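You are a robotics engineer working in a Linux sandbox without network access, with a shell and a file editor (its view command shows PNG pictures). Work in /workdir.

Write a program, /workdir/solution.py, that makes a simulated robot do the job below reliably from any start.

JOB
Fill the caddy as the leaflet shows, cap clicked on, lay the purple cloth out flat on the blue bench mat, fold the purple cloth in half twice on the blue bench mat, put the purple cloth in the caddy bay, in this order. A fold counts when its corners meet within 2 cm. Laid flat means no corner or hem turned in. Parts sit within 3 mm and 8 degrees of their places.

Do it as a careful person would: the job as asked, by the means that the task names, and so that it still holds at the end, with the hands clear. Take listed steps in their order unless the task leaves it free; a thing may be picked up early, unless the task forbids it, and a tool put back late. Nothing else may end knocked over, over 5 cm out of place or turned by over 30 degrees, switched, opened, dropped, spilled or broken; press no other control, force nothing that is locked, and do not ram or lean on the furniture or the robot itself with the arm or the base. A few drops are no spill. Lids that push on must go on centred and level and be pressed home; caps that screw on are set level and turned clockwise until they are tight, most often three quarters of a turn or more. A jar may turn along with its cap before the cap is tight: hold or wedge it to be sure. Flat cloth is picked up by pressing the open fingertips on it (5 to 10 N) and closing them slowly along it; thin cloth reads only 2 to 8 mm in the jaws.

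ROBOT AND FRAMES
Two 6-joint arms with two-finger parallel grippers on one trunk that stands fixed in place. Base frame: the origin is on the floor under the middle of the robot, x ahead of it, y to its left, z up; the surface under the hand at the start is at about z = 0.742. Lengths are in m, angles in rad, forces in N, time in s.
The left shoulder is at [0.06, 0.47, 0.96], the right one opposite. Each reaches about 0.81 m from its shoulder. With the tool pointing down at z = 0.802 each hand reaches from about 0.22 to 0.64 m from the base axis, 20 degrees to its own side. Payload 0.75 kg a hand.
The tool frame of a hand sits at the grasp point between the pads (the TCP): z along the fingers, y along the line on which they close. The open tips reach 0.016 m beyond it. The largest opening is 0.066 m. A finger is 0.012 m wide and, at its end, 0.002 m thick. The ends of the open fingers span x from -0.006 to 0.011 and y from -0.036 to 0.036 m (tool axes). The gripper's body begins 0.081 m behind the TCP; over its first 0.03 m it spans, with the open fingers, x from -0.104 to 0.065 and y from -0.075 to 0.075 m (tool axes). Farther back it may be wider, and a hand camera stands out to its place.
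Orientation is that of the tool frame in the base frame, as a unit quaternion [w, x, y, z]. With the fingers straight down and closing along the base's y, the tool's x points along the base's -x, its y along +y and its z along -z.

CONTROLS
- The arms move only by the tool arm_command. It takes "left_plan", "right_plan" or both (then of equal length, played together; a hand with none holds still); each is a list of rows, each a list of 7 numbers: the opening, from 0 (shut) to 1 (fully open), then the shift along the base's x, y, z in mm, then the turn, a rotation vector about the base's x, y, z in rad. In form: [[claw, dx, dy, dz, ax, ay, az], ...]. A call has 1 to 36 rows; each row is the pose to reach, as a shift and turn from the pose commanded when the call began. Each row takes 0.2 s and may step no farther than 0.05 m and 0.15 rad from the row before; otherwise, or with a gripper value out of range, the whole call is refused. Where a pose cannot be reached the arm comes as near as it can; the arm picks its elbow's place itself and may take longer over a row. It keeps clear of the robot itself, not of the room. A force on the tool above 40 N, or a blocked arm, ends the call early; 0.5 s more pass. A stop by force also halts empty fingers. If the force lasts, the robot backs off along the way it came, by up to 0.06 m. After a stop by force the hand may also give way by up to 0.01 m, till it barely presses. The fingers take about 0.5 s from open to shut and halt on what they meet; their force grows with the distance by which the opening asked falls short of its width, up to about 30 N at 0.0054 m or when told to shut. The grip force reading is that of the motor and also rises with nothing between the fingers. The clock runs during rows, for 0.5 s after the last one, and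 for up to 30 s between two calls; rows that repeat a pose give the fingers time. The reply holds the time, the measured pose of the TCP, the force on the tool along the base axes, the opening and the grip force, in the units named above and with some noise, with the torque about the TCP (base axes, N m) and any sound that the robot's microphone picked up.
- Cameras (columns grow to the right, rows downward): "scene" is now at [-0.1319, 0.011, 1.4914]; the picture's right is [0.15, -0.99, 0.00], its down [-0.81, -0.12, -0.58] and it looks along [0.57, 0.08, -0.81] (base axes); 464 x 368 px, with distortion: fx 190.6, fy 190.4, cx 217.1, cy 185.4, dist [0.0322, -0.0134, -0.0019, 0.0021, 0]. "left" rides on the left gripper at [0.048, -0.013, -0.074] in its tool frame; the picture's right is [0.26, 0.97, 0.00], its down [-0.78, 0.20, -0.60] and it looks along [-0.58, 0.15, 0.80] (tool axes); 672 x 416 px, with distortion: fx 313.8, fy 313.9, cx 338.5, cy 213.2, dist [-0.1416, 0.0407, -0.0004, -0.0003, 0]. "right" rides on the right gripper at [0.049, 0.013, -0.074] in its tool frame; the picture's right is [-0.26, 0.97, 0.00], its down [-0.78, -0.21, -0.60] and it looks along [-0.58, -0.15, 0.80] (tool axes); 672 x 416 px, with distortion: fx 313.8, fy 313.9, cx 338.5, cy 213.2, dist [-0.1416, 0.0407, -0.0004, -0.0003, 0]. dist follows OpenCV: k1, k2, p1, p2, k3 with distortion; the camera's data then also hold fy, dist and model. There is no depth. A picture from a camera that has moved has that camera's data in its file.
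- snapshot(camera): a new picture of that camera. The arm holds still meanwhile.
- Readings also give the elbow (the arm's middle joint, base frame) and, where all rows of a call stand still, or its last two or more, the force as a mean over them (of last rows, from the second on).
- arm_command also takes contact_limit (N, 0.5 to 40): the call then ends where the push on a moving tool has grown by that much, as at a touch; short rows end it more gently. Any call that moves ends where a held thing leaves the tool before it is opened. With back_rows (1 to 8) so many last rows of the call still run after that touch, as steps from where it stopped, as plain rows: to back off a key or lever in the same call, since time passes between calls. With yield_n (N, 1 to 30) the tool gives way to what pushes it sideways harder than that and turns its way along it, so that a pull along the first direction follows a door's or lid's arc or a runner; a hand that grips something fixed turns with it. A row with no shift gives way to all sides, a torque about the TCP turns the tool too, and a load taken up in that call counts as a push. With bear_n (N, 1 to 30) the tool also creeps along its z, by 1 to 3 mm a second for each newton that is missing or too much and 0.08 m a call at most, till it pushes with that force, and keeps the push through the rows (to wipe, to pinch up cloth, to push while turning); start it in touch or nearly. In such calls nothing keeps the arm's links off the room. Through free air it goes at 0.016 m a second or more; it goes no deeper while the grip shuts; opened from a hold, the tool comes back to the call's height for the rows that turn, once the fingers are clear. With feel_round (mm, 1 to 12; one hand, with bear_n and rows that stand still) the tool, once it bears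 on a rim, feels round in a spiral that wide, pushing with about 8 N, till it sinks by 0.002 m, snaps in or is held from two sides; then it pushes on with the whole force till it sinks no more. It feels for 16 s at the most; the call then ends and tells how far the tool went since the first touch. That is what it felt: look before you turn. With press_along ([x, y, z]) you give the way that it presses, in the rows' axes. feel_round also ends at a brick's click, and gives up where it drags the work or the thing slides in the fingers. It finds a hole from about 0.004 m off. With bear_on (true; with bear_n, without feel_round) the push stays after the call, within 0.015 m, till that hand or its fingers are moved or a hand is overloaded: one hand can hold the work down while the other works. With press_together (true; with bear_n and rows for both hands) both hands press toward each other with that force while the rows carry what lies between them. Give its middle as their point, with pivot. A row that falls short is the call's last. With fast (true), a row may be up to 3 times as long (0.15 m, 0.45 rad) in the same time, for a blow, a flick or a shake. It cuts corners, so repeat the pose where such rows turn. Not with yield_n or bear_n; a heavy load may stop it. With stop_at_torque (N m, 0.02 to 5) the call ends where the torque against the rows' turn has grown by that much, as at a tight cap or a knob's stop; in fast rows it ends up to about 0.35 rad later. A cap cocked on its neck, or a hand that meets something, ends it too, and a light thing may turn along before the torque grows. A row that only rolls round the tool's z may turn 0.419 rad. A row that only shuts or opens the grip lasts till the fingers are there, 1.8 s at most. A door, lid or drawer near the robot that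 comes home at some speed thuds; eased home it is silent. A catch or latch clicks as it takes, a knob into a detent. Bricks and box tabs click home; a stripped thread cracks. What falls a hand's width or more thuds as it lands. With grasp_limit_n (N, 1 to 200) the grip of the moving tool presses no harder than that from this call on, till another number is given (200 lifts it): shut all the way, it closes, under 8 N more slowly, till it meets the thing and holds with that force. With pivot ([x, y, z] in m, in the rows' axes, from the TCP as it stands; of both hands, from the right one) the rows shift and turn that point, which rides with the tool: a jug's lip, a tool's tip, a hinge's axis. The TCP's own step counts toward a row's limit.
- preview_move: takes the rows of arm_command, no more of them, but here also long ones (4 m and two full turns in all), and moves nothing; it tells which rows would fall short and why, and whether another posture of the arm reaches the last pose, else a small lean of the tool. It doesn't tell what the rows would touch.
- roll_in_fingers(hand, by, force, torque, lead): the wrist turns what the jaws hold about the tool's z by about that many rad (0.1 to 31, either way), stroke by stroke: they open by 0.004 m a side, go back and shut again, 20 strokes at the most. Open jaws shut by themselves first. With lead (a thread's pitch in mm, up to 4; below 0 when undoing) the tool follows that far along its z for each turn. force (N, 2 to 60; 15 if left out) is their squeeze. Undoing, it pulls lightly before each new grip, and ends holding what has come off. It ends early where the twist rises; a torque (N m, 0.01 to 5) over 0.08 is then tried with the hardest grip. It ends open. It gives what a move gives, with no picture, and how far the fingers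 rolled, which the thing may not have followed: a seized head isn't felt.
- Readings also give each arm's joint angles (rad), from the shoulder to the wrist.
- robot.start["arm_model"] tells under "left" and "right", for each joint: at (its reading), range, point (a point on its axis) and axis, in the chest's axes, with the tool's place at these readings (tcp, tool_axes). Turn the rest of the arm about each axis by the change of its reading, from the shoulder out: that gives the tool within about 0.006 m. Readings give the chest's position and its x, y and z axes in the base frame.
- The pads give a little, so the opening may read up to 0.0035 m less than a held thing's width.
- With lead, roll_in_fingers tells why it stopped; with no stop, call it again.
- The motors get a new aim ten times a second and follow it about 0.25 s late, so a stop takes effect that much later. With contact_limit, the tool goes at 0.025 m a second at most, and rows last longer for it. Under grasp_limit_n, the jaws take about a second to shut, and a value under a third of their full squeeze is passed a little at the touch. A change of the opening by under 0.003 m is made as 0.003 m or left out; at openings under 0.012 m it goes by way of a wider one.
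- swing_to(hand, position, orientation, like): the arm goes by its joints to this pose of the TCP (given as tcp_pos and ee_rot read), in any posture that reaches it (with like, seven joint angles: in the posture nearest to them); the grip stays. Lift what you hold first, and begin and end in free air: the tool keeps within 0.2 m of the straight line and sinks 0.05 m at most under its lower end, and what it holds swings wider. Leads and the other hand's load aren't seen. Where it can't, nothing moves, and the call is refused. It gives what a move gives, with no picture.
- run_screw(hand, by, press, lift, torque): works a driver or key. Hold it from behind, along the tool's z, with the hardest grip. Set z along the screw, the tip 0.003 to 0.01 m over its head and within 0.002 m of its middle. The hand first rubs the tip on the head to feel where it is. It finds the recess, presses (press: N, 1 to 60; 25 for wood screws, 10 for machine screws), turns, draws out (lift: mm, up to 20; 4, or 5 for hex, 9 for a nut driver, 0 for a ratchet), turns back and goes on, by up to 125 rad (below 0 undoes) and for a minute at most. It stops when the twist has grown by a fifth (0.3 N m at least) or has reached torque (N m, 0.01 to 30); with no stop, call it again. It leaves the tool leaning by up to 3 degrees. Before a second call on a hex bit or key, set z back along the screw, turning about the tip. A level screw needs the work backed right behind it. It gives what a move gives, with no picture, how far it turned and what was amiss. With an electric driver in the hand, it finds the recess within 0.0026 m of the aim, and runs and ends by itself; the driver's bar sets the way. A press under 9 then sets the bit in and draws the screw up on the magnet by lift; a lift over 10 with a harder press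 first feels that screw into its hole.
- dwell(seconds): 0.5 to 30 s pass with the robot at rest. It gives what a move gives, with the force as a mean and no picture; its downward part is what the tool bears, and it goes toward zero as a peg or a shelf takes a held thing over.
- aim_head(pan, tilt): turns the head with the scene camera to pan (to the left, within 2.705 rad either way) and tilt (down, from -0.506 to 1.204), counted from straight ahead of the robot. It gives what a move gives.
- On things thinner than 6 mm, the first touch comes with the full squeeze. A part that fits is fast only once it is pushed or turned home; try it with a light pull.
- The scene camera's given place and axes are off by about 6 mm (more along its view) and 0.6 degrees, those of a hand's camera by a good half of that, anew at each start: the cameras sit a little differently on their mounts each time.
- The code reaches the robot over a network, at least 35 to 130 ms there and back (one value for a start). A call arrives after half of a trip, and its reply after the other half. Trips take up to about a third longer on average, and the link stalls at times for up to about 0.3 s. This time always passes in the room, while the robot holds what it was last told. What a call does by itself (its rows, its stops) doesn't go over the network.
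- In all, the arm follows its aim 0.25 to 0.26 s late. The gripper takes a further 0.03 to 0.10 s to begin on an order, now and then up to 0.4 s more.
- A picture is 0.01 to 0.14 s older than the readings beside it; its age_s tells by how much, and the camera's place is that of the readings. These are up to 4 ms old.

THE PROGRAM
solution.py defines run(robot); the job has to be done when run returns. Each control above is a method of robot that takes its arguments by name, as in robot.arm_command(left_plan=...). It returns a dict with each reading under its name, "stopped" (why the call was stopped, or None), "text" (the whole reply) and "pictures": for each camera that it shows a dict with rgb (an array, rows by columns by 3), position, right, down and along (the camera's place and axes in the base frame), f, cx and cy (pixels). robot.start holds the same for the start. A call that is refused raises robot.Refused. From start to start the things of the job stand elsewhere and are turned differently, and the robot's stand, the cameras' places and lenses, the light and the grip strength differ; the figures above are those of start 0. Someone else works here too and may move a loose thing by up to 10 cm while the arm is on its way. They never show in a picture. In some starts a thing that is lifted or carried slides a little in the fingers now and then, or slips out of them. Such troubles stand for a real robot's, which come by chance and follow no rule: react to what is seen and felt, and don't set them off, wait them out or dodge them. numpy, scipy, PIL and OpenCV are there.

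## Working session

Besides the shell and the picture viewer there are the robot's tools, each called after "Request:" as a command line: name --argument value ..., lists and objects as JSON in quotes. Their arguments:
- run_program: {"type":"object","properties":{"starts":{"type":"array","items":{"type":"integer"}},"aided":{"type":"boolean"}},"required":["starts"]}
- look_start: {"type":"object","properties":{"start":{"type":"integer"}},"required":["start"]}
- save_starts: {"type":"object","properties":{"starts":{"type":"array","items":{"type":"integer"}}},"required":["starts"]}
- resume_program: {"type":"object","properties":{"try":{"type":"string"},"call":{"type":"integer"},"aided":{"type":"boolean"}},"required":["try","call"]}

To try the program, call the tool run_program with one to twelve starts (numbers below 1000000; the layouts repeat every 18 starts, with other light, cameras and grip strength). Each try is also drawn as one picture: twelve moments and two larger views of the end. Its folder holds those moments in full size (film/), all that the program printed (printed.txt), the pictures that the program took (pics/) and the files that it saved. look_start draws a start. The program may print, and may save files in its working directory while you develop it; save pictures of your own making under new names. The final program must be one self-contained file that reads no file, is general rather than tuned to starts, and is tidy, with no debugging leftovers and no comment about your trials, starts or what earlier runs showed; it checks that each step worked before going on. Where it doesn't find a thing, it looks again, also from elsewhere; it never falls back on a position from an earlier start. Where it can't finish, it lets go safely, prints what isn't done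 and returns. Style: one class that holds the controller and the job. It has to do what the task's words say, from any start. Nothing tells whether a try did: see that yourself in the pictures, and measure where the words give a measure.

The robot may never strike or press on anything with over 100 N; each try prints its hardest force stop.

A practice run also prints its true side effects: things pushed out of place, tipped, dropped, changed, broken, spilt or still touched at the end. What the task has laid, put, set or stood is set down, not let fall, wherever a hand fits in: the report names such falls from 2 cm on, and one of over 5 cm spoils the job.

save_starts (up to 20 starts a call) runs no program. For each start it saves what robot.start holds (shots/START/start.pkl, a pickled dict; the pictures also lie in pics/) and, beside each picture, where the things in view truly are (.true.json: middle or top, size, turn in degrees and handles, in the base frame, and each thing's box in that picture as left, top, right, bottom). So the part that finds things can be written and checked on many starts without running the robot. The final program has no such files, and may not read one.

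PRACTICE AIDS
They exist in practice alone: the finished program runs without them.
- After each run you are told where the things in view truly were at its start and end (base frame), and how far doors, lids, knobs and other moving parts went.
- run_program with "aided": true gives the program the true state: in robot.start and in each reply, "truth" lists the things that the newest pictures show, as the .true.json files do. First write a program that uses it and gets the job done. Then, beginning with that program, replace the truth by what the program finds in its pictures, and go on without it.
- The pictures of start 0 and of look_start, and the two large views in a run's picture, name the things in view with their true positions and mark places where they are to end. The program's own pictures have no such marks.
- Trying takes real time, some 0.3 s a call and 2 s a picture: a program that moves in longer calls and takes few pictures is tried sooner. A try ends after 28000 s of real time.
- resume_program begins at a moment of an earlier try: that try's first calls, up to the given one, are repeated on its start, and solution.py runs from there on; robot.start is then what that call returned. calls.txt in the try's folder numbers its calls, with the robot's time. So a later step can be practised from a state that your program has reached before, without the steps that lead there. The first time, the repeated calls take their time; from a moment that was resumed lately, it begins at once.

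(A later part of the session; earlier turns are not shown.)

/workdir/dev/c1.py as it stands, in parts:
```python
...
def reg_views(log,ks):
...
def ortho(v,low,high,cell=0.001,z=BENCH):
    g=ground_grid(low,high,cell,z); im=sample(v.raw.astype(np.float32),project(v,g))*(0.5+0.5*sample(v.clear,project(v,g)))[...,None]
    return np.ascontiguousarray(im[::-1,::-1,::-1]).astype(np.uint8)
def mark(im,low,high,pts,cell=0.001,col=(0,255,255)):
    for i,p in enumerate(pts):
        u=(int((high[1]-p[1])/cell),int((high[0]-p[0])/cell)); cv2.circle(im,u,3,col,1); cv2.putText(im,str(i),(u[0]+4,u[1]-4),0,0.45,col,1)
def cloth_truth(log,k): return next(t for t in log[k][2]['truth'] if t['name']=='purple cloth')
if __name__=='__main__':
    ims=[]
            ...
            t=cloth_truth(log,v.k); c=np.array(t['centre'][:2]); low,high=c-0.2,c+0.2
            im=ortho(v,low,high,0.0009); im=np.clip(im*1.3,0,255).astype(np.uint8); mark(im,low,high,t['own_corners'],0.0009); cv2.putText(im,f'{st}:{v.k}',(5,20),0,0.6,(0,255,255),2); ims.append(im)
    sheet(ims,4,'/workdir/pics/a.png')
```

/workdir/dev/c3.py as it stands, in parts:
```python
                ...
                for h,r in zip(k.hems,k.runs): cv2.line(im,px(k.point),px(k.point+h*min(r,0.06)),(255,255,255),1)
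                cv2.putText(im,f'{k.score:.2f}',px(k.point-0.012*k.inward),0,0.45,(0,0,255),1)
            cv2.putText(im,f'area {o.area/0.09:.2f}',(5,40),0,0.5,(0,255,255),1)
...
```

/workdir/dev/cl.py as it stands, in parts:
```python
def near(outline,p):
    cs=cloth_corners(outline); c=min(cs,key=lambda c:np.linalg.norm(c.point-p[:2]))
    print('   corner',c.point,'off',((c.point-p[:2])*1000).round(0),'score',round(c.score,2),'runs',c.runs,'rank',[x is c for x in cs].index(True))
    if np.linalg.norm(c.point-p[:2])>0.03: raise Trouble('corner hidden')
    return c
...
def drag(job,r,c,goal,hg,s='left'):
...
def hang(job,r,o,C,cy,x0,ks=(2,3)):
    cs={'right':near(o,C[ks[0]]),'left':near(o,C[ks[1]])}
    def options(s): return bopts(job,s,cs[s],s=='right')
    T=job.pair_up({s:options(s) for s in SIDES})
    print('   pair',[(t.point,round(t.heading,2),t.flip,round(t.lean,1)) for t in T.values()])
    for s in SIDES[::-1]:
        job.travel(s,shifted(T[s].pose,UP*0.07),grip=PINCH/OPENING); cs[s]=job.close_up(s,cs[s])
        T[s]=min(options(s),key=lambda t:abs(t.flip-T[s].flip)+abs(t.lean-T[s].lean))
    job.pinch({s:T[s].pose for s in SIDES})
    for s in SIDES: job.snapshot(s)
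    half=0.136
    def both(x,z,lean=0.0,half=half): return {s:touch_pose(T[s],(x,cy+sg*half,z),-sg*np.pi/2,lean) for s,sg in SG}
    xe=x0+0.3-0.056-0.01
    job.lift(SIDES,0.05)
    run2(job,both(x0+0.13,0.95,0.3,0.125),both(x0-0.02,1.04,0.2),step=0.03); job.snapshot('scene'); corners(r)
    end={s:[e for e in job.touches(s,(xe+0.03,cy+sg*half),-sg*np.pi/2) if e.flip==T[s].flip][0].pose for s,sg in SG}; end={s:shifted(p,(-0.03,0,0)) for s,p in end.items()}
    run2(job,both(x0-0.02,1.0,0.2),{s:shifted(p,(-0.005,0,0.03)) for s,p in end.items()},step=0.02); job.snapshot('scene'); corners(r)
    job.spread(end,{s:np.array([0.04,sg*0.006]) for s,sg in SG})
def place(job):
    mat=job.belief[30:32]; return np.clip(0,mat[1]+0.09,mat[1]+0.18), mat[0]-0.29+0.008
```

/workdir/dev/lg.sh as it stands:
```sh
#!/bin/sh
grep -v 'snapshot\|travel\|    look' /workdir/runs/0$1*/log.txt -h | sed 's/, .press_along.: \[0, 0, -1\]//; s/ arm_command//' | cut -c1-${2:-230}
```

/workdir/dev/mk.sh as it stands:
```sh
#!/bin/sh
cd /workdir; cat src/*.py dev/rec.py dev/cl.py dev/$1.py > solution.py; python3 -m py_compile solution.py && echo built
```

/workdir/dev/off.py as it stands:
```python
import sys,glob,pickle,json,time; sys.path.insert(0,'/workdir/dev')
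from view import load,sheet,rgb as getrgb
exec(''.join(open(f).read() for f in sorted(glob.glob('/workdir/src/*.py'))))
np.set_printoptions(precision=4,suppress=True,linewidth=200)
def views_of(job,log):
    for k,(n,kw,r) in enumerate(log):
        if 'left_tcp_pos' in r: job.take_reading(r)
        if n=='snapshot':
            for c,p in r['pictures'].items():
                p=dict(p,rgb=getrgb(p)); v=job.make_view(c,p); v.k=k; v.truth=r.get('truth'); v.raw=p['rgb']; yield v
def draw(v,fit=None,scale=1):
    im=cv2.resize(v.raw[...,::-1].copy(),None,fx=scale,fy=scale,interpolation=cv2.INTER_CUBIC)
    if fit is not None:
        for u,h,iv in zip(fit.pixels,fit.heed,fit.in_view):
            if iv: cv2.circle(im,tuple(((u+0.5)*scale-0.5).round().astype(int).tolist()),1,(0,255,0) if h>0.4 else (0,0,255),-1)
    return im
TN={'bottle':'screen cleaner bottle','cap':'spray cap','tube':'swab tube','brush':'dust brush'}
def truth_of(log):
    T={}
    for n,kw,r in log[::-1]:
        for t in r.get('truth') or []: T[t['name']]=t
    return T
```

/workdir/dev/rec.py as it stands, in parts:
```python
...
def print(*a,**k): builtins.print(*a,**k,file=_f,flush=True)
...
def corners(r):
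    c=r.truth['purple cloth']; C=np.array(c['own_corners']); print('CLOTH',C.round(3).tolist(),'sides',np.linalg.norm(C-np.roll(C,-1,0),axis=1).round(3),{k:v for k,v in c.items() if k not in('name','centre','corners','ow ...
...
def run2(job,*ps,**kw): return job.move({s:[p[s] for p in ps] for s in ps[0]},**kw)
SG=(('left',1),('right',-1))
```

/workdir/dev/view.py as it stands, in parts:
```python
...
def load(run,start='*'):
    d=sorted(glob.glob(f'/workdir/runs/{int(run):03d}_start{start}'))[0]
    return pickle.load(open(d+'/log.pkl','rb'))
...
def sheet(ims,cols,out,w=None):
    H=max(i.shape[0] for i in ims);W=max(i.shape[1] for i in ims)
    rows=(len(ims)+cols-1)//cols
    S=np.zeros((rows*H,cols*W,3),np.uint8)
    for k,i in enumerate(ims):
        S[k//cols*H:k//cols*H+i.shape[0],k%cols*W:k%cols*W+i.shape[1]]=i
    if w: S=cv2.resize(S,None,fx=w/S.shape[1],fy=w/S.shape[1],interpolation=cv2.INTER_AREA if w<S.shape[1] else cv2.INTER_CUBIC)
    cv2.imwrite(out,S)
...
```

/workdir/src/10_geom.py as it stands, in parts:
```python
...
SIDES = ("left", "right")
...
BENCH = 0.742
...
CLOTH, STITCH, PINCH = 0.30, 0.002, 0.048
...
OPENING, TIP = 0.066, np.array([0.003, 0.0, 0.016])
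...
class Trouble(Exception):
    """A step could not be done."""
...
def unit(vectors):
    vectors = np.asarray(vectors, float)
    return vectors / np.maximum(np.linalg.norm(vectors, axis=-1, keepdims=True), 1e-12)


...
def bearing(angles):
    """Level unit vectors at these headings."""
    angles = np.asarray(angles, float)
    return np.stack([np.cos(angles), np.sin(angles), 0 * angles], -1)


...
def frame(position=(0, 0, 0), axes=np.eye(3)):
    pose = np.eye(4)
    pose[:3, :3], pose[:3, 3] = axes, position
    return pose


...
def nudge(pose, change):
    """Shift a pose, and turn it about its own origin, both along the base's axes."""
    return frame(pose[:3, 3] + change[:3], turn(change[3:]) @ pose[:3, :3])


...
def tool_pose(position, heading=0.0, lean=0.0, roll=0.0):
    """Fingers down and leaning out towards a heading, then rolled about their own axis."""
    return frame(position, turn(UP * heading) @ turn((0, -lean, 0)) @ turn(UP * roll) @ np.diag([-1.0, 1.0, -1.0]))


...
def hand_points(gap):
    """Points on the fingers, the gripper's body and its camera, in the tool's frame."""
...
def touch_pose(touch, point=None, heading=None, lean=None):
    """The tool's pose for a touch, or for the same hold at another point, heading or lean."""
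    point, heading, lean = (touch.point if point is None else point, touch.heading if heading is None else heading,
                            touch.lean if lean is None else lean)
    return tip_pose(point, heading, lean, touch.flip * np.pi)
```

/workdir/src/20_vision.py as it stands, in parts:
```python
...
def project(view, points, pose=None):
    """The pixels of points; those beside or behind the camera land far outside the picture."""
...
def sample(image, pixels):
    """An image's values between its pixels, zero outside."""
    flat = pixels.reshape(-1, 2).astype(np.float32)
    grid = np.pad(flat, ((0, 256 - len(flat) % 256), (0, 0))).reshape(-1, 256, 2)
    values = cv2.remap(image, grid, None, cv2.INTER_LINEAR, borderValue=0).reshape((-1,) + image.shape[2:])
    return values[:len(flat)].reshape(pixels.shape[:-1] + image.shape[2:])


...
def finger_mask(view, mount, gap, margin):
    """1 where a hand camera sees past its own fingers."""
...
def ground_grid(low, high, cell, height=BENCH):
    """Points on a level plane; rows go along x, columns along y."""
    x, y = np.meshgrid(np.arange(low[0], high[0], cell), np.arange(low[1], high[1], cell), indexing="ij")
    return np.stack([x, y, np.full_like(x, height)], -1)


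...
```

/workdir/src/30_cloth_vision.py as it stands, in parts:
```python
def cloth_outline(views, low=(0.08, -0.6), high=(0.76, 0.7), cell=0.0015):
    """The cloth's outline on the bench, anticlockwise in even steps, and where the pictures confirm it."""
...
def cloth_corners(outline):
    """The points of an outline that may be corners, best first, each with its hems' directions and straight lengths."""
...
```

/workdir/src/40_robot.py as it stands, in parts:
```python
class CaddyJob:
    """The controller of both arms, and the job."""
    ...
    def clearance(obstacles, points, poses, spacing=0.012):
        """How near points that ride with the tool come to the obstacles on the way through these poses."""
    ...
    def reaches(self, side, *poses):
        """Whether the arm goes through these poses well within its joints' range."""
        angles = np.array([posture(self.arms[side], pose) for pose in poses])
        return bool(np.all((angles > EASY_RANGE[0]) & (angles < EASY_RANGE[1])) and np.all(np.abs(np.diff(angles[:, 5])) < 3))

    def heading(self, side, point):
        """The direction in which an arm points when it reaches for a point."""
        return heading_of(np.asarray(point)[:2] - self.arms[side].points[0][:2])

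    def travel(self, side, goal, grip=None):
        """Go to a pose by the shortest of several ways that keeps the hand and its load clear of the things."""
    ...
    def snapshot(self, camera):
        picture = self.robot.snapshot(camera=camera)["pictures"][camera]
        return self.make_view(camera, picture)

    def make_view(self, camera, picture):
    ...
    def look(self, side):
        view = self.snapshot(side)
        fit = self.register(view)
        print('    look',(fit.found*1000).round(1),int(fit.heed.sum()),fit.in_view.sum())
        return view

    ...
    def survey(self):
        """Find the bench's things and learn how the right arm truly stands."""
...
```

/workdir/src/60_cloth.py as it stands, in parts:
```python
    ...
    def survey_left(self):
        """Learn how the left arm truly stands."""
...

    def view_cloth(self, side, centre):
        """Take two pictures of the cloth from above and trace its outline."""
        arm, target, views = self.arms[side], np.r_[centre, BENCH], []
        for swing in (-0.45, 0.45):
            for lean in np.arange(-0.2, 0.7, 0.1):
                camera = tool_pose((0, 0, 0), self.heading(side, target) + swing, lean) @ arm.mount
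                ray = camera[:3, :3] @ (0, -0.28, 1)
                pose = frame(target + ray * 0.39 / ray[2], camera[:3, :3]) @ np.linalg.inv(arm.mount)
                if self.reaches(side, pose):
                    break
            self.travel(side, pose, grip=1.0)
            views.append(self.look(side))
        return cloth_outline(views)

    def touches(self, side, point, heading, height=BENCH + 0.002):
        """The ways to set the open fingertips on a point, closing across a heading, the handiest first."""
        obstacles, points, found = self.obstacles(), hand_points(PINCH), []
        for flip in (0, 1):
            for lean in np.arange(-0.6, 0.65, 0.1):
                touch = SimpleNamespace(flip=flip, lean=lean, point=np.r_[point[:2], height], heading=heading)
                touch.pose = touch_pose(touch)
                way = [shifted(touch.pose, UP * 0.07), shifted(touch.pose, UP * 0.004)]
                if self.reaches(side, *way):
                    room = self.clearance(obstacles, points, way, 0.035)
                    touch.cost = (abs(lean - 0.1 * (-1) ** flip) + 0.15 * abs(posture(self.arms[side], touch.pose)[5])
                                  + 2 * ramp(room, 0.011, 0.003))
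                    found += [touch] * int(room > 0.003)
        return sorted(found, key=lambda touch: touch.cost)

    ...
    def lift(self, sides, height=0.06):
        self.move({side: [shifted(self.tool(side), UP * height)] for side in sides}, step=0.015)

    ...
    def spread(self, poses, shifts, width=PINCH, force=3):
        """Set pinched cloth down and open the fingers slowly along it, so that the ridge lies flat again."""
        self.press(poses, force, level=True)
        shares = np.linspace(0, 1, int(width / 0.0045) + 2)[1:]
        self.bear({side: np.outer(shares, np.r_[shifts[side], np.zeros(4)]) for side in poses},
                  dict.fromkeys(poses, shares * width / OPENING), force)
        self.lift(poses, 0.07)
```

```bash
cd /workdir; cat > dev/c4.py <<'E'
"""every hand-picture pair that precedes a CLOTH line: c4.py run start,start [which]"""
from c1 import *
import re
def pairs(run,st):
    L=open(glob.glob(f'/workdir/runs/{int(run):03d}_start{st}/log.txt')[0]).read().split('\n'); out=[]; ks=[]
    for l in L:
        m=re.match(r"  #(\d+) snapshot \{'camera': '(\w+)'",l)
        if m: ks.append((int(m.group(1)),m.group(2)))
        if l.startswith('CLOTH') and ks[-1][1]!='scene' and ks[-2][1]==ks[-1][1] and ks[-1][0]-ks[-2][0]<=3: out.append([k for k,_ in ks[-2:]])
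    return out
def tile(log,ks,st,half=0.2,cell=0.001):
    V=reg_views(log,ks); v=V[0]
    t=cloth_truth(log,v.k); C=np.array(t['own_corners']); c=(C[:,:2].max(0)+C[:,:2].min(0))/2; low,high=c-half,c+half
    g=ground_grid(low,high,cell); W=[sample(x.clear,project(x,g))[::-1,::-1,None]+1e-3 for x in V]
    im=sum(ortho(x,low,high,cell)*w for x,w in zip(V,W))/sum(W); im=np.ascontiguousarray(np.clip(im*1.4,0,255).astype(np.uint8)); mark(im,low,high,C,cell)
    o=cloth_outline(V); px=lambda p:(int((high[1]-p[1])/cell),int((high[0]-p[0])/cell))
    cv2.putText(im,f'{st}:{ks[0]} open {t["lies_open"]} area {o.area/0.09:.2f}',(5,20),0,0.55,(0,255,255),2)
    for p,s in zip(o.points[::2],o.seen[::2]): cv2.circle(im,px(p),0,(0,255,0) if s else (0,0,255),-1)
    for k in cloth_corners(o):
        if k.score>0.1: cv2.putText(im,f'{k.score:.2f}',px(k.point-0.012*k.inward),0,0.45,(0,0,255),1)
    return im
if __name__=='__main__':
    run=sys.argv[1]; sts=sys.argv[2].split(','); T=[]
    for st in sts:
        log=load(run,st); P=pairs(run,st); print(st,P)
        if len(sys.argv)>3: P=[P[int(i)] for i in sys.argv[3].split(',') if -len(P)<=int(i)<len(P)]
        T.append([tile(log,ks,st) for ks in P])
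    n=max(map(len,T))
    if len(sts)==1: sheet(T[0],4,'/workdir/pics/a.png',min(1500,400*min(n,4)))
    else: sheet([t[i] if i<len(t) else np.zeros((10,10,3),np.uint8) for i in range(n) for t in T],len(sts),'/workdir/pics/a.png',min(1600,380*len(sts)))
E
python3 dev/c4.py 19 1,2,11,17 1,2; grep -h "drag \|  to \|pinched\|pair\|corner" runs/019_start{1,2,11,17}/log.txt | sed 's/np.float64//g; s/array//g' | cut -c1-170
```

```text
1 [[23, 25], [42, 44], [68, 70]]
2 [[23, 25], [41, 43], [67, 69]]
11 [[23, 25], [41, 43], [67, 69]]
17 [[23, 25], [41, 43], [66, 68]]
   corner [0.4478 0.1909] off [ 8. -6.] score 0.74 runs [0.056 0.08 ] rank 1
   drag [0.4529 0.2246 0.744 ] 0.21 0 0.1
    pinched [(([  0.7,  -0.6,  -2.6,  -2. , -11.1,   5. ]), 0.0027)]
   to 0 -0.0
   corner [ 0.3121 -0.0911] off [9. 1.] score 0.24 runs [0.034 0.034] rank 2
   corner [0.448  0.1228] off [ 7. -0.] score 0.98 runs [0.07  0.068] rank 0
   pair [(([0.4164, 0.1097, 0.744 ]), (-1.54), 0, (0.1)), (([ 0.2869, -0.068 ,  0.744 ]), (1.19), 0, (0.3))]
    pinched [(([-2. , -0.9, -2.6, -4.4,  1.8, -1.1]), 0.0028), (([ 2.9,  2.2,  0.3, 24. , -7.7,  4.2]), 0.0033)]
   corner [0.2817 0.2642] off [ 2. -3.] score 0.45 runs [0.042 0.064] rank 1
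   drag [0.3143 0.2743 0.744 ] -0.91 0 0.1
    pinched [(([ 0.4, -2.7, -0.7, -5.7, -4.2, -2. ]), 0.0026)]
   to 0 -0.0
   corner [ 0.3179 -0.1106] off [ 3. -5.] score 0.67 runs [0.154 0.044] rank 2
   corner [0.4094 0.159 ] off [ 4. -2.] score 0.92 runs [0.072 0.082] rank 1
   pair [(([0.3769, 0.1485, 0.744 ]), (-1.62), 0, (0.1)), (([ 0.2959, -0.0844,  0.744 ]), (1.05), 0, (0.2))]
    pinched [(([-1.5, -1.1, -1.7, -3.5,  6.3, -0.7]), 0.0026), (([  1.1,   6.5,  -0.3,  16. , -15. ,  11. ]), 0.0024)]
   corner [0.3792 0.3502] off [-5. -2.] score 0.87 runs [0.064 0.094] rank 0
   drag [0.4092 0.3666 0.744 ] -0.71 0 0.1
    pinched [(([ -0.8,  -2.6,  -3.1,   0.1,  -7.3, -10.8]), 0.0022)]
   to 0 -0.1
   corner [ 0.3313 -0.0861] off [  3. -16.] score 0.3 runs [0.152 0.042] rank 2
   corner [0.4996 0.1528] off [-0.  2.] score 0.96 runs [0.112 0.088] rank 0
   pair [(([0.4654, 0.1518, 0.744 ]), (-1.9), 1, (-0.1)), (([ 0.3258, -0.0524,  0.744 ]), (0.52), 0, (0.1))]
    pinched [(([ 0.1,  2.5, -1.4, -4. , -0.2,  5.1]), 0.0029), (([ 4.7,  1. , -0.2,  4.4, -7.3, -4.8]), 0.0033)]
   corner [0.3285 0.1989] off [-1.  4.] score 0.29 runs [0.05  0.058] rank 2
   drag [0.3552 0.2202 0.744 ] -0.54 0 0.1
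    pinched [(([ 0.5, -2.1,  0.1, -7.8, -9.3, -3.7]), 0.002)]
   to 0 -0.0
   corner [ 0.2914 -0.0786] off [  7. -20.] score 0.27 runs [0.086 0.038] rank 1
   corner [0.454  0.1633] off [-0.  4.] score 0.96 runs [0.104 0.064] rank 0
   pair [(([0.42  , 0.1593, 0.744 ]), (-1.81), 1, (-0.1)), (([ 0.2883, -0.0446,  0.744 ]), (0.45), 0, (0.1))]
    pinched [(([  6.3,  -1.5,   0. , -13. , -15. ,   7.7]), 0.0024), (([  6.4,  -1.5,   3. ,   0.5, -15.2,   1.4]), 0.002)]
```

View /workdir/pics/a.png

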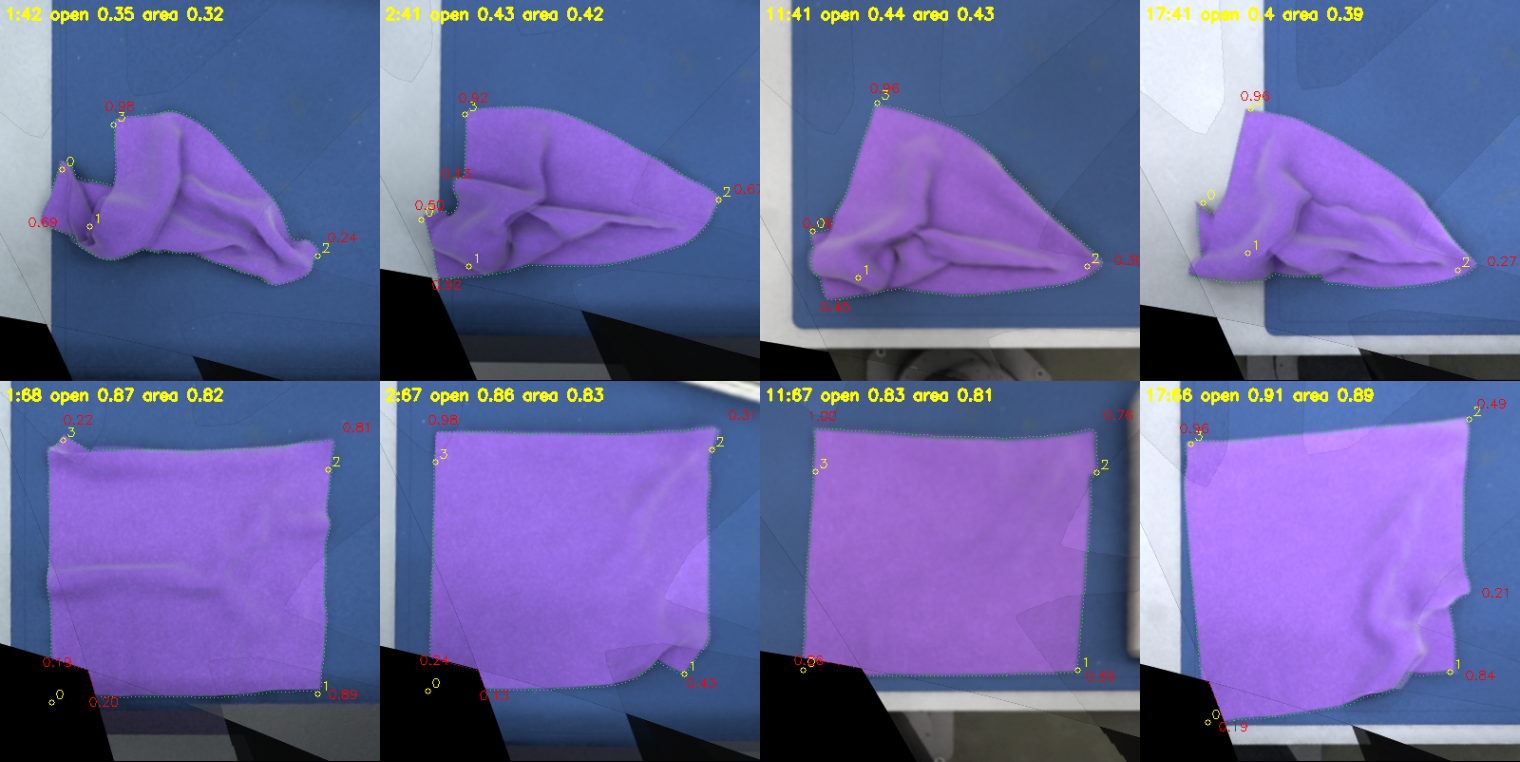

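```bash
cd /workdir; grep -n "snapshot" runs/019_start11/log.txt | tail -12 | cut -c1-60; python3 dev/view.py 19:11 52-66 2 1200; dev/lg.sh 19_start11 170 | tail -22
```

```text
62:  #32 snapshot {'camera': 'left'}
65:  #34 snapshot {'camera': 'left'}
74:  #41 snapshot {'camera': 'left'}
78:  #43 snapshot {'camera': 'left'}
86:  #45 snapshot {'camera': 'right'}
91:  #47 snapshot {'camera': 'left'}
101:  #53 snapshot {'camera': 'left'}
102:  #54 snapshot {'camera': 'right'}
105:  #57 snapshot {'camera': 'scene'}
108:  #59 snapshot {'camera': 'scene'}
120:  #67 snapshot {'camera': 'left'}
124:  #69 snapshot {'camera': 'left'}
  #48 t=97.6 l n=7 p=[0.464, 0.1484, 0.7666] F=[0.6, -0.8, 0.2] gap=0.048 gf=0.1 r n=7 p=[0.3245, -0.0545, 0.7664] F=[-0.4, -0.3, 0.8] gap=0.048 gf=0.0  w=3.9 
  #49 t=99.4 l n=6 p=[0.4649, 0.1487, 0.7599] F=[-3.5, 1.8, 10.8] gap=0.0483 gf=0.8 r n=6 p=[0.3248, -0.0545, 0.759] F=[-3.8, -5.4, 11.5] gap=0.0481 gf=0.3 {'bear_n': 6} 
  #50 t=100.6 r n=3 p=[0.3244, -0.0546, 0.7588] F=[-3.2, -2.3, 6.9] gap=0.0479 gf=0.2 {'bear_n': 6} w=3.4 
    pressed [array([-1.3,  2.2, -1.2, -7.4, -3.7,  6.3]), array([ 1.6, -1.6, -1.6, -4.3,  3.8,  4.1])]
  #51 t=116.5 l n=12 p=[0.4663, 0.149, 0.7597] F=[-0.2, 0.3, 7.6] gap=0.0029 gf=7.7 r n=12 p=[0.3274, -0.052, 0.7602] F=[1.0, 0.4, 8.3] gap=0.0033 gf=29.1 {'bear_n': 6} w
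    pinched [(array([ 0.1,  2.5, -1.4, -4. , -0.2,  5.1]), 0.0029), (array([ 4.7,  1. , -0.2,  4.4, -7.3, -4.8]), 0.0033)]
  #52 t=118.2 l n=5 p=[0.4653, 0.1494, 0.7784] F=[0.6, -0.1, -1.8] gap=0.0027 gf=7.7 r n=5 p=[0.3293, -0.0508, 0.7788] F=[0.2, -0.4, -2.1] gap=0.0022 gf=28.8  w=3.9 
  #55 t=120.3 l n=6 p=[0.4658, 0.1492, 0.8276] F=[0.3, 0.5, -2.1] gap=0.0027 gf=7.9 r n=6 p=[0.3291, -0.0506, 0.8278] F=[0.6, 0.1, -1.7] gap=0.0022 gf=28.4  w=4.1 
  #56 t=124.1 l n=15 p=[0.2613, 0.1355, 1.0646] F=[2.1, -3.1, 1.2] gap=0.0027 gf=7.6 r n=15 p=[0.258, -0.1333, 1.0641] F=[2.3, 3.6, 0.3] gap=0.0022 gf=28.7  w=9.9 
CLOTH [[0.267, 0.149, 0.814], [0.237, -0.112, 0.82], [0.248, -0.144, 1.028], [0.268, 0.139, 1.017]] sides [0.263 0.211 0.284 0.203] {'top_z': 1.066, 'lies_open': 0.1}
  #58 t=129.5 l n=22 p=[0.4948, 0.1358, 0.7812] F=[-5.1, 3.9, 1.8] gap=0.0027 gf=7.3 r n=22 p=[0.4957, -0.1381, 0.7802] F=[-4.6, -3.2, 0.0] gap=0.0022 gf=28.8  w=12.6 
CLOTH [[0.26, 0.15, 0.743], [0.267, -0.123, 0.744], [0.481, -0.151, 0.749], [0.495, 0.145, 0.743]] sides [0.273 0.216 0.296 0.235] {'top_z': 0.78, 'lies_open': 0.8}
  #60 t=131.1 l n=4 p=[0.5086, 0.1298, 0.7698] F=[-4.2, 3.2, 2.6] gap=0.0027 gf=7.8 r n=4 p=[0.5088, -0.1338, 0.7672] F=[-5.0, -3.9, 3.8] gap=0.0022 gf=28.6  w=3.0 
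  #61 t=132.9 l n=6 p=[0.5105, 0.1288, 0.7687] F=[-1.6, 1.1, 3.2] gap=0.0027 gf=7.9 r n=6 p=[0.5097, -0.1333, 0.7669] F=[-5.1, -1.3, 3.7] gap=0.0022 gf=28.9 {'bear_n': 3}
  #62 t=134.1 l n=3 p=[0.5102, 0.1282, 0.7663] F=[-4.0, 1.8, 2.7] gap=0.0029 gf=7.7 {'bear_n': 3} w=1.7 
    pressed [array([ 2.3, -4.1,  5.6, -7.3,  0.5,  0.6]), array([ 2.2,  1.8,  7.6,  2.4, -5.4,  5.3])]
  #63 t=137.1 l n=11 p=[0.5463, 0.1314, 0.7595] F=[-9.0, 3.7, 5.1] gap=0.0488 gf=1.1 r n=11 p=[0.5463, -0.1346, 0.7608] F=[-6.9, -3.4, 5.4] gap=0.0479 gf=1.3 {'bear_n': 3
  #64 t=139.4 l n=7 p=[0.5467, 0.1348, 0.8109] F=[0.1, -1.1, -2.3] gap=0.0484 gf=0.1 r n=7 p=[0.5484, -0.1355, 0.818] F=[0.2, -0.9, -1.8] gap=0.0475 gf=0.0  w=2.8 
  #65 t=143.3 r n=16 p=[0.3031, -0.4464, 1.0163] F=[2.5, 0.2, 0.8] gap=0.0475 gf=0.1  w=1.5 
  #66 t=149.3 l n=28 p=[0.395, 0.0714, 1.0636] F=[-1.3, 1.7, -1.4] gap=0.066 gf=0.0  w=2.6 left hand out of reach, approached as far as the arm can: row 26 (row 26: the a
  #68 t=152.1 l n=9 p=[0.2984, 0.0273, 1.0605] F=[3.3, -5.5, 2.8] gap=0.066 gf=0.0  w=1.2 
CLOTH [[0.286, 0.158, 0.743], [0.286, -0.131, 0.744], [0.494, -0.151, 0.744], [0.495, 0.145, 0.743]] sides [0.289 0.209 0.296 0.209] {'top_z': 0.752, 'lies_open': 0.83}
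```

View /workdir/pics/a.png

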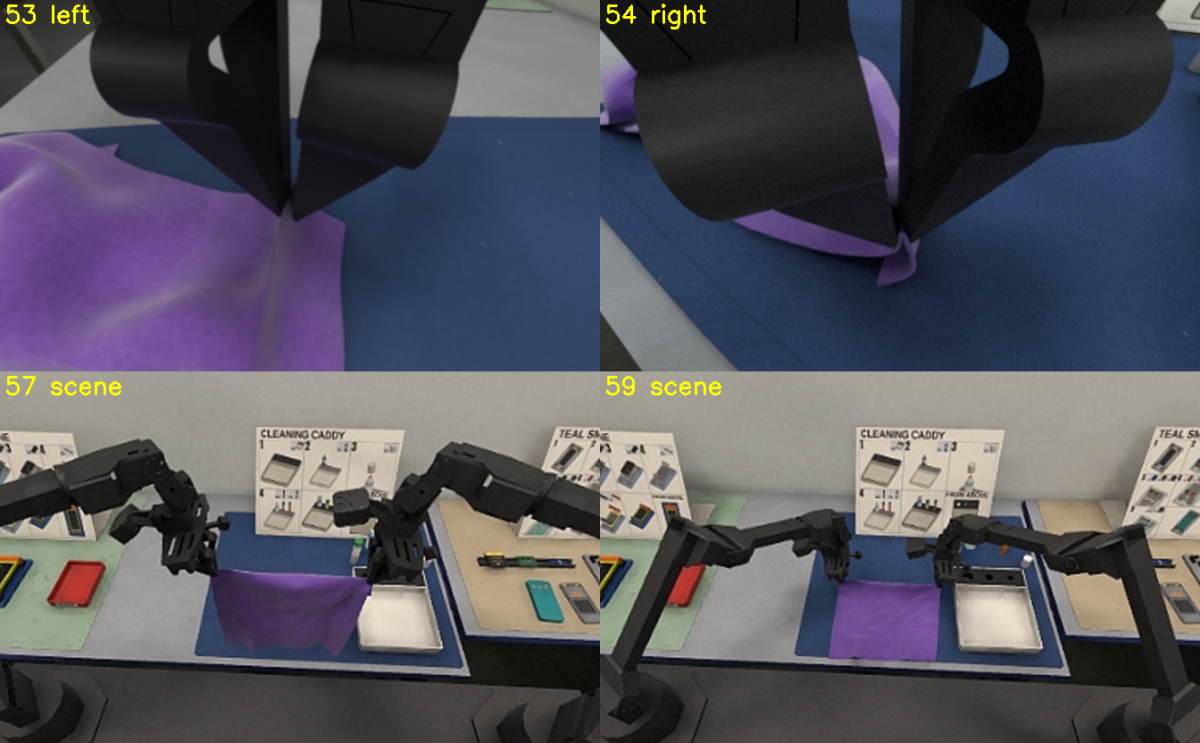

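```bash
cd /workdir; python3 - <<'E'
s=open('src/60_cloth.py').read()
a=s.index('    def view_cloth(self'); b=s.index('    def touches(self')
s=s[:a]+'''    def viewpoint(self, side, points):
        """The pose from which the hand's camera sees most of these points on the bench, and steeply."""
        arm, points = self.arms[side], np.c_[points, np.full(len(points), BENCH)]
        lens = self.make_view(side, self.robot.start["pictures"][side])
        clear = cv2.erode(finger_mask(lens, arm.mount, OPENING, 4), np.ones((21, 21), np.uint8), borderValue=0)
        centre, options = (points.min(0) + points.max(0)) / 2, []
        for swing, lean, rise, height in product((-0.9, -0.45, 0, 0.45, 0.9), (-0.2, 0.05, 0.3, 0.55), (0.1, 0.3), (0.3, 0.38)):
            camera = tool_pose((0, 0, 0), self.heading(side, centre) + swing, lean) @ arm.mount
            ray = camera[:3, :3] @ (0, -rise, 1)
            camera = frame(centre + ray * height / ray[2], camera[:3, :3])
            merit = sample(clear, project(lens, points, camera)).mean() - 0.25 * np.linalg.norm(ray[:2] / ray[2]) - 0.02 * abs(swing)
            options.append((merit, camera @ np.linalg.inv(arm.mount)))
        obstacles = self.obstacles()
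        for _, pose in sorted(options, key=lambda option: -option[0]):
            if self.reaches(side, pose) and self.clearance(obstacles, hand_points(OPENING), [pose]) > 0.025:
                return pose
        raise Trouble("there is no way to look at the cloth")

    def view_cloth(self, side, centre):
        """Take pictures of the cloth from above until its whole outline is seen."""
        views, wanted = [], centre + 0.16 * bearing(np.arange(24) * np.pi / 12)[:, :2]
        for _ in range(4):
            self.travel(side, self.viewpoint(side, wanted), grip=1.0)
            views.append(self.look(side))
            outline = cloth_outline(views)
            if outline is None or outline.seen.mean() > 0.99:
                break
            unseen = outline.points[~outline.seen]
            wanted = np.vstack([unseen, unseen + 0.03 * unit(unseen - outline.centre)])
        self.views = views
        return outline

'''+s[b:]
open('src/60_cloth.py','w').write(s)
s=open('dev/cl.py').read()
a=s.index('    half=0.136'); b=s.index('def place(')
s=s[:a]+'''    job.T=T; job.lift(SIDES,0.05)
    run2(job,both(job,cy,x0+0.13,0.93,0.3,0.125),both(job,cy,x0+0.0,1.01,0.2),step=0.03); job.snapshot('scene'); corners(r)
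def both(job,cy,x,z,lean=0.0,half=0.136,tilt=0.0):
    return {s:nudge(touch_pose(job.T[s],(x,cy+sg*half,z),-sg*np.pi/2,lean)@frame(TIP),np.r_[0,0,0,0,-tilt,0])@frame(-TIP) for s,sg in SG}
def lay(job,r,cy,x0,back=0.012,pull=0.05,tilt=0.5,half=0.138):
    xe=x0+0.3-0.055
    end={s:[e for e in job.touches(s,(xe+0.03,cy+sg*half),-sg*np.pi/2) if e.flip==job.T[s].flip][0] for s,sg in SG}
    lean=max(e.lean for e in end.values())
    run2(job,both(job,cy,x0-0.01,0.985,0.2),both(job,cy,xe-0.04,BENCH+0.065,lean,half,tilt),both(job,cy,xe-pull+0.03+back,BENCH+0.045,lean,half,tilt),step=0.02); job.snapshot('scene'); corners(r)
    run2(job,both(job,cy,xe-pull+0.03,BENCH+0.012,lean,half,tilt*0.6),step=0.008); corners_now(job,r)
    job.spread(both(job,cy,xe-pull+0.03,BENCH+0.002,lean,half),{s:np.array([pull,sg*0.006]) for s,sg in SG})
def corners_now(job,r): job.snapshot('scene'); return corners(r)
def see(job,r,c,side='left'):
    o=job.view_cloth(side,np.array(c)); print('VIEWS',[k for k,x in enumerate(r.log) if x[0]=='snapshot'][-len(job.views):],'area',round(o.area/0.09,3)); del job.views
    return o,corners(r)
'''+s[b:]
open('dev/cl.py','w').write(s)
s=open('dev/c4.py').read()
a=s.index("    for l in L:"); b=s.index("    return out")
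s=s[:a]+"    out=[eval(l[6:l.index(']')+1]) for l in L if l.startswith('VIEWS')]\n"+s[b:]
open('dev/c4.py','w').write(s)
E
cat > dev/e10.py <<'E'
def main(r):
    job=CaddyJob(r); r.job=job
    job.survey(); job.travel('right',tool_pose((0.3,-0.45,1.0))); job.survey_left()
    cy,x0=place(job)
    o,C=see(job,r,r.truth['purple cloth']['centre'][:2])
    drag(job,r,near(o,C[2]),np.array([max(0.29,x0+0.06),-0.06]),1.1)
    o,C=see(job,r,(0.35,0.08))
    for i in range(2):
        hang(job,r,o,C,cy,x0); lay(job,r,cy,x0)
        job.travel('right',tool_pose((0.3,-0.45,1.0)))
        o,C=see(job,r,(x0+0.15,cy))
E
dev/mk.sh e10
```

```text
built
```

Request:
run_program --starts '[1,2,11,17]' --aided true

```text
start 1: the program ran to its end; ended at 144 s after 68 calls; force stops 0; side effects: none; picture: runs/020_start1/film.png
truly, at the start (base frame, m): screen cleaner bottle middle [0.648, -0.327, 0.791], turned -80.0 degrees; swab tube middle [0.531, -0.343, 0.784], turned -100.0 degrees; dust brush middle [0.499, -0.453, 0.793], turned -108.0 degrees; spray cap middle [0.611, -0.434, 0.756], turned 99.0 degrees; purple cloth middle [0.441, 0.315, 0.755], its own corners [[0.45, 0.382, 0.748], [0.411, 0.316, 0.741], [0.44, 0.197, 0.741], [0.53, 0.372, 0.741]], 24% lying open; blue bench mat top [0.455, -0.15, 0.742], turned -90.0 degrees; caddy bay top [0.301, -0.335, 0.746], turned -90.0 degrees; cleaning caddy middle [0.335, -0.335, 0.757], turned -90.0 degrees; slim battery middle [0.53, -0.665, 0.756], turned -90.0 degrees
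truly, at the end (base frame, m): screen cleaner bottle middle [0.648, -0.327, 0.791], turned -80.0 degrees; swab tube middle [0.531, -0.343, 0.784], turned -100.0 degrees; dust brush middle [0.499, -0.453, 0.793], turned -108.0 degrees; spray cap middle [0.611, -0.434, 0.756], turned 99.0 degrees; purple cloth middle [0.337, 0.001, 0.746], its own corners [[0.197, 0.153, 0.743], [0.194, -0.139, 0.745], [0.482, -0.142, 0.743], [0.443, 0.14, 0.743]], 88% lying open; blue bench mat top [0.455, -0.15, 0.742], turned -90.0 degrees; caddy bay top [0.301, -0.335, 0.746], turned -90.0 degrees; cleaning caddy middle [0.335, -0.335, 0.757], turned -90.0 degrees; slim battery middle [0.53, -0.665, 0.756], turned -90.0 degrees; back cover middle [0.385, -0.755, 0.748], turned -95.0 degrees
Traceback (most recent call last):
  File "solution.py", line 1200, in run
    try: main(r)
         ~~~~^^^
  File "solution.py", line 1285, in main
    hang(job,r,o,C,cy,x0); lay(job,r,cy,x0)
    ~~~~^^^^^^^^^^^^^^^^^
  File "solution.py", line 1251, in hang
    cs={'right':near(o,C[ks[0]]),'left':near(o,C[ks[1]])}
                                        ~~~~^^^^^^^^^^^^
  File "solution.py", line 1235, in near
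    if np.linalg.norm(c.point-p[:2])>0.03: raise Trouble('corner hidden')
                                           ^^^^^^^^^^^^^^^^^^^^^^^^^^^^^^
<run_path>.Trouble: corner hidden

start 2: the program ran to its end; ended at 136 s after 70 calls; force stops 0; side effects: none; picture: runs/020_start2/film.png
truly, at the start (base frame, m): screen cleaner bottle middle [0.667, -0.368, 0.791], turned 75.0 degrees; swab tube middle [0.611, -0.435, 0.784], turned -158.0 degrees; dust brush middle [0.513, -0.465, 0.793], turned -114.0 degrees; spray cap middle [0.558, -0.4, 0.756], turned -14.0 degrees; purple cloth middle [0.383, 0.35, 0.755], its own corners [[0.433, 0.407, 0.746], [0.349, 0.379, 0.741], [0.28, 0.267, 0.741], [0.485, 0.322, 0.741]], 26% lying open; blue bench mat top [0.455, -0.15, 0.742], turned -90.0 degrees; caddy bay top [0.301, -0.335, 0.746], turned -90.0 degrees; cleaning caddy middle [0.335, -0.335, 0.757], turned -90.0 degrees; leaflet middle [0.657, -0.084, 0.875], turned -105.0 degrees
truly, at the end (base frame, m): screen cleaner bottle middle [0.667, -0.368, 0.791], turned 75.0 degrees; swab tube middle [0.611, -0.435, 0.784], turned -158.0 degrees; dust brush middle [0.513, -0.465, 0.793], turned -114.0 degrees; spray cap middle [0.558, -0.4, 0.756], turned -14.0 degrees; purple cloth middle [0.387, 0.04, 0.745], its own corners [[0.245, 0.184, 0.743], [0.255, -0.101, 0.744], [0.441, -0.092, 0.743], [0.494, 0.182, 0.743]], 82% lying open; blue bench mat top [0.455, -0.15, 0.742], turned -90.0 degrees; caddy bay top [0.301, -0.335, 0.746], turned -90.0 degrees; cleaning caddy middle [0.335, -0.335, 0.757], turned -90.0 degrees; slim battery middle [0.53, -0.665, 0.756], turned -90.0 degrees; back cover middle [0.385, -0.755,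 0.748], turned -95.0 degrees
Traceback (most recent call last):
  File "solution.py", line 1200, in run
    try: main(r)
         ~~~~^^^
  File "solution.py", line 1285, in main
    hang(job,r,o,C,cy,x0); lay(job,r,cy,x0)
    ~~~~^^^^^^^^^^^^^^^^^
  File "solution.py", line 1251, in hang
    cs={'right':near(o,C[ks[0]]),'left':near(o,C[ks[1]])}
                ~~~~^^^^^^^^^^^^
  File "solution.py", line 1235, in near
    if np.linalg.norm(c.point-p[:2])>0.03: raise Trouble('corner hidden')
                                           ^^^^^^^^^^^^^^^^^^^^^^^^^^^^^^
<run_path>.Trouble: corner hidden

start 11: the program ran to its end; ended at 86 s after 39 calls; force stops 0; side effects: none; picture: runs/020_start11/film.png
truly, at the start (base frame, m): screen cleaner bottle middle [0.661, -0.244, 0.791], turned 107.0 degrees; swab tube middle [0.62, -0.195, 0.784], turned 104.0 degrees; dust brush middle [0.663, -0.35, 0.793], turned -111.0 degrees; spray cap middle [0.616, -0.41, 0.756], turned -122.0 degrees; purple cloth middle [0.493, 0.431, 0.755], its own corners [[0.548, 0.484, 0.748], [0.465, 0.466, 0.741], [0.384, 0.352, 0.741], [0.604, 0.406, 0.741]], 30% lying open; blue bench mat top [0.555, -0.1, 0.742], turned -90.0 degrees; caddy bay top [0.401, -0.285, 0.746], turned -90.0 degrees; back cover middle [0.485, -0.705, 0.748], turned -95.0 degrees; phone frame middle [0.485, -0.805, 0.745], turned -86.0 degrees
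truly, at the end (base frame, m): screen cleaner bottle middle [0.661, -0.244, 0.791], turned 107.0 degrees; swab tube middle [0.62, -0.195, 0.784], turned 104.0 degrees; dust brush middle [0.663, -0.35, 0.793], turned -111.0 degrees; spray cap middle [0.616, -0.41, 0.756], turned -122.0 degrees; purple cloth middle [0.362, 0.096, 0.752], its own corners [[0.367, 0.216, 0.743], [0.316, 0.165, 0.743], [0.321, -0.064, 0.743], [0.5, 0.144, 0.743]], 43% lying open; blue bench mat top [0.555, -0.1, 0.742], turned -90.0 degrees; caddy bay top [0.401, -0.285, 0.746], turned -90.0 degrees; cleaning caddy middle [0.435, -0.285, 0.757], turned -90.0 degrees; back cover middle [0.485, -0.705, 0.748], turned -95.0 degrees; slim battery middle [0.63, -0.615, 0.756], turned -90.0 degrees
Traceback (most recent call last):
  File "solution.py", line 1200, in run
    try: main(r)
         ~~~~^^^
  File "solution.py", line 1285, in main
    hang(job,r,o,C,cy,x0); lay(job,r,cy,x0)
    ~~~~^^^^^^^^^^^^^^^^^
  File "solution.py", line 1251, in hang
    cs={'right':near(o,C[ks[0]]),'left':near(o,C[ks[1]])}
                ~~~~^^^^^^^^^^^^
  File "solution.py", line 1235, in near
    if np.linalg.norm(c.point-p[:2])>0.03: raise Trouble('corner hidden')
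                                           ^^^^^^^^^^^^^^^^^^^^^^^^^^^^^^
<run_path>.Trouble: corner hidden

start 17: the program ran to its end; ended at 198 s after 94 calls; force stops 0; side effects: none; picture: runs/020_start17/film.png
truly, at the start (base frame, m): screen cleaner bottle middle [0.605, -0.136, 0.791], turned 180.0 degrees; swab tube middle [0.602, -0.365, 0.784], turned 58.0 degrees; dust brush middle [0.673, -0.45, 0.793], turned -91.0 degrees; spray cap middle [0.606, -0.421, 0.756], turned 139.0 degrees; purple cloth middle [0.393, 0.303, 0.76], its own corners [[0.432, 0.366, 0.745], [0.355, 0.314, 0.741], [0.329, 0.195, 0.746], [0.509, 0.316, 0.741]], 27% lying open; blue bench mat top [0.505, -0.2, 0.742], turned -90.0 degrees; caddy bay top [0.351, -0.385, 0.746], turned -90.0 degrees; cleaning caddy middle [0.385, -0.385, 0.757], turned -90.0 degrees; leaflet middle [0.742, -0.181, 0.875], turned -90.0 degrees
truly, at the end (base frame, m): screen cleaner bottle middle [0.605, -0.136, 0.791], turned 180.0 degrees; swab tube middle [0.602, -0.365, 0.784], turned 58.0 degrees; dust brush middle [0.673, -0.45, 0.793], turned -91.0 degrees; spray cap middle [0.606, -0.421, 0.756], turned 139.0 degrees; purple cloth middle [0.38, -0.007, 0.745], its own corners [[0.233, 0.134, 0.743], [0.254, -0.16, 0.744], [0.448, -0.148, 0.745], [0.525, 0.128, 0.743]], 86% lying open; caddy bay top [0.351, -0.385, 0.746], turned -90.0 degrees; cleaning caddy middle [0.385, -0.385, 0.757], turned -90.0 degrees
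```

```bash
cd /workdir; python3 dev/c4.py 20 1,2,11,17 1,2,3; grep -h "pinched\|short\|stopped" runs/020_start{1,2,11,17}/log.txt | sed 's/np.float64//g; s/array//g' | cut -c1-170
```

```text
1 [[23], [40, 42], [66, 68]]
2 [[23, 25], [41, 43], [68, 70]]
11 [[23], [39]]
17 [[23], [40, 42], [66], [92, 94]]
    pinched [(([ 2.3, -0.2, -3. ,  3.6, -7.1, -1.4]), 0.0034)]
    pinched [(([-1.9, -2.1, -0.7, -8.7, -8.5, -9.8]), 0.0062), (([ 0. ,  4.7,  1.1, 16.3, -5.8,  0.3]), 0.0026)]
  #20 t=38.6 arm_command l n=7 p=[0.3107, -0.0693, 0.9548] F=[-0.1, 1.7, -0.3] gap=0.066 gf=0.1  w=1.1 left hand out of reach, approached as far as the arm can: row 7 (ro
  #30 t=57.3 arm_command l n=12 p=[0.3153, 0.2795, 0.7594] F=[-0.9, 0.5, 3.0] gap=0.0051 gf=0.2 {'bear_n': 6, 'press_along': [0, 0, -1]} w=8.4 stopped in row 9 (left hand
    pinched [(([  1.7,  -0.1,  -1.3,  -2.2, -11.7,   4.8]), 0.0051)]
    pinched [(([-3. , -3.5, -0.6,  3.3,  3.9, -3.9]), 0.0031), (([ 6.6,  0.1, -0.3,  9.3, -5. , -1.6]), 0.0022)]
    pinched [(([  3. ,   1.1,  -2.6,  -0.5, -12.2,  -3.8]), 0.0027)]
  #18 t=35.5 arm_command l n=14 p=[0.3833, -0.0386, 0.9943] F=[-2.1, 3.7, -1.3] gap=0.066 gf=0.1  w=1.4 left hand out of reach, approached as far as the arm can: row 10 (
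    pinched [(([ 3.6, -3.3,  0.8, 11.9, -7.6, -1.9]), 0.0024)]
  #49 t=99.9 arm_command l n=12 p=[0.4194, 0.1482, 0.7596] F=[0.1, 0.5, 3.9] gap=0.0374 gf=0.8 r n=12 p=[0.3048, -0.0567, 0.7604] F=[-0.4, 0.6, 3.7] gap=0.0377 gf=1.1 {'b
    pinched [(([  2.6,  -1.3,   2.1, -13.1,  -8.1,   5.9]), 0.0374), (([ 2.7,  0.2, -1.9,  7.3, -9.7,  6.4]), 0.0377)]
    pinched [(([  0.3,  -1.8,   1.8, -13.1,  -3.8,  -1. ]), 0.0034), (([ 0.4,  4.6, -2.9, -1.1, -0.6,  3.3]), 0.0024)]
```

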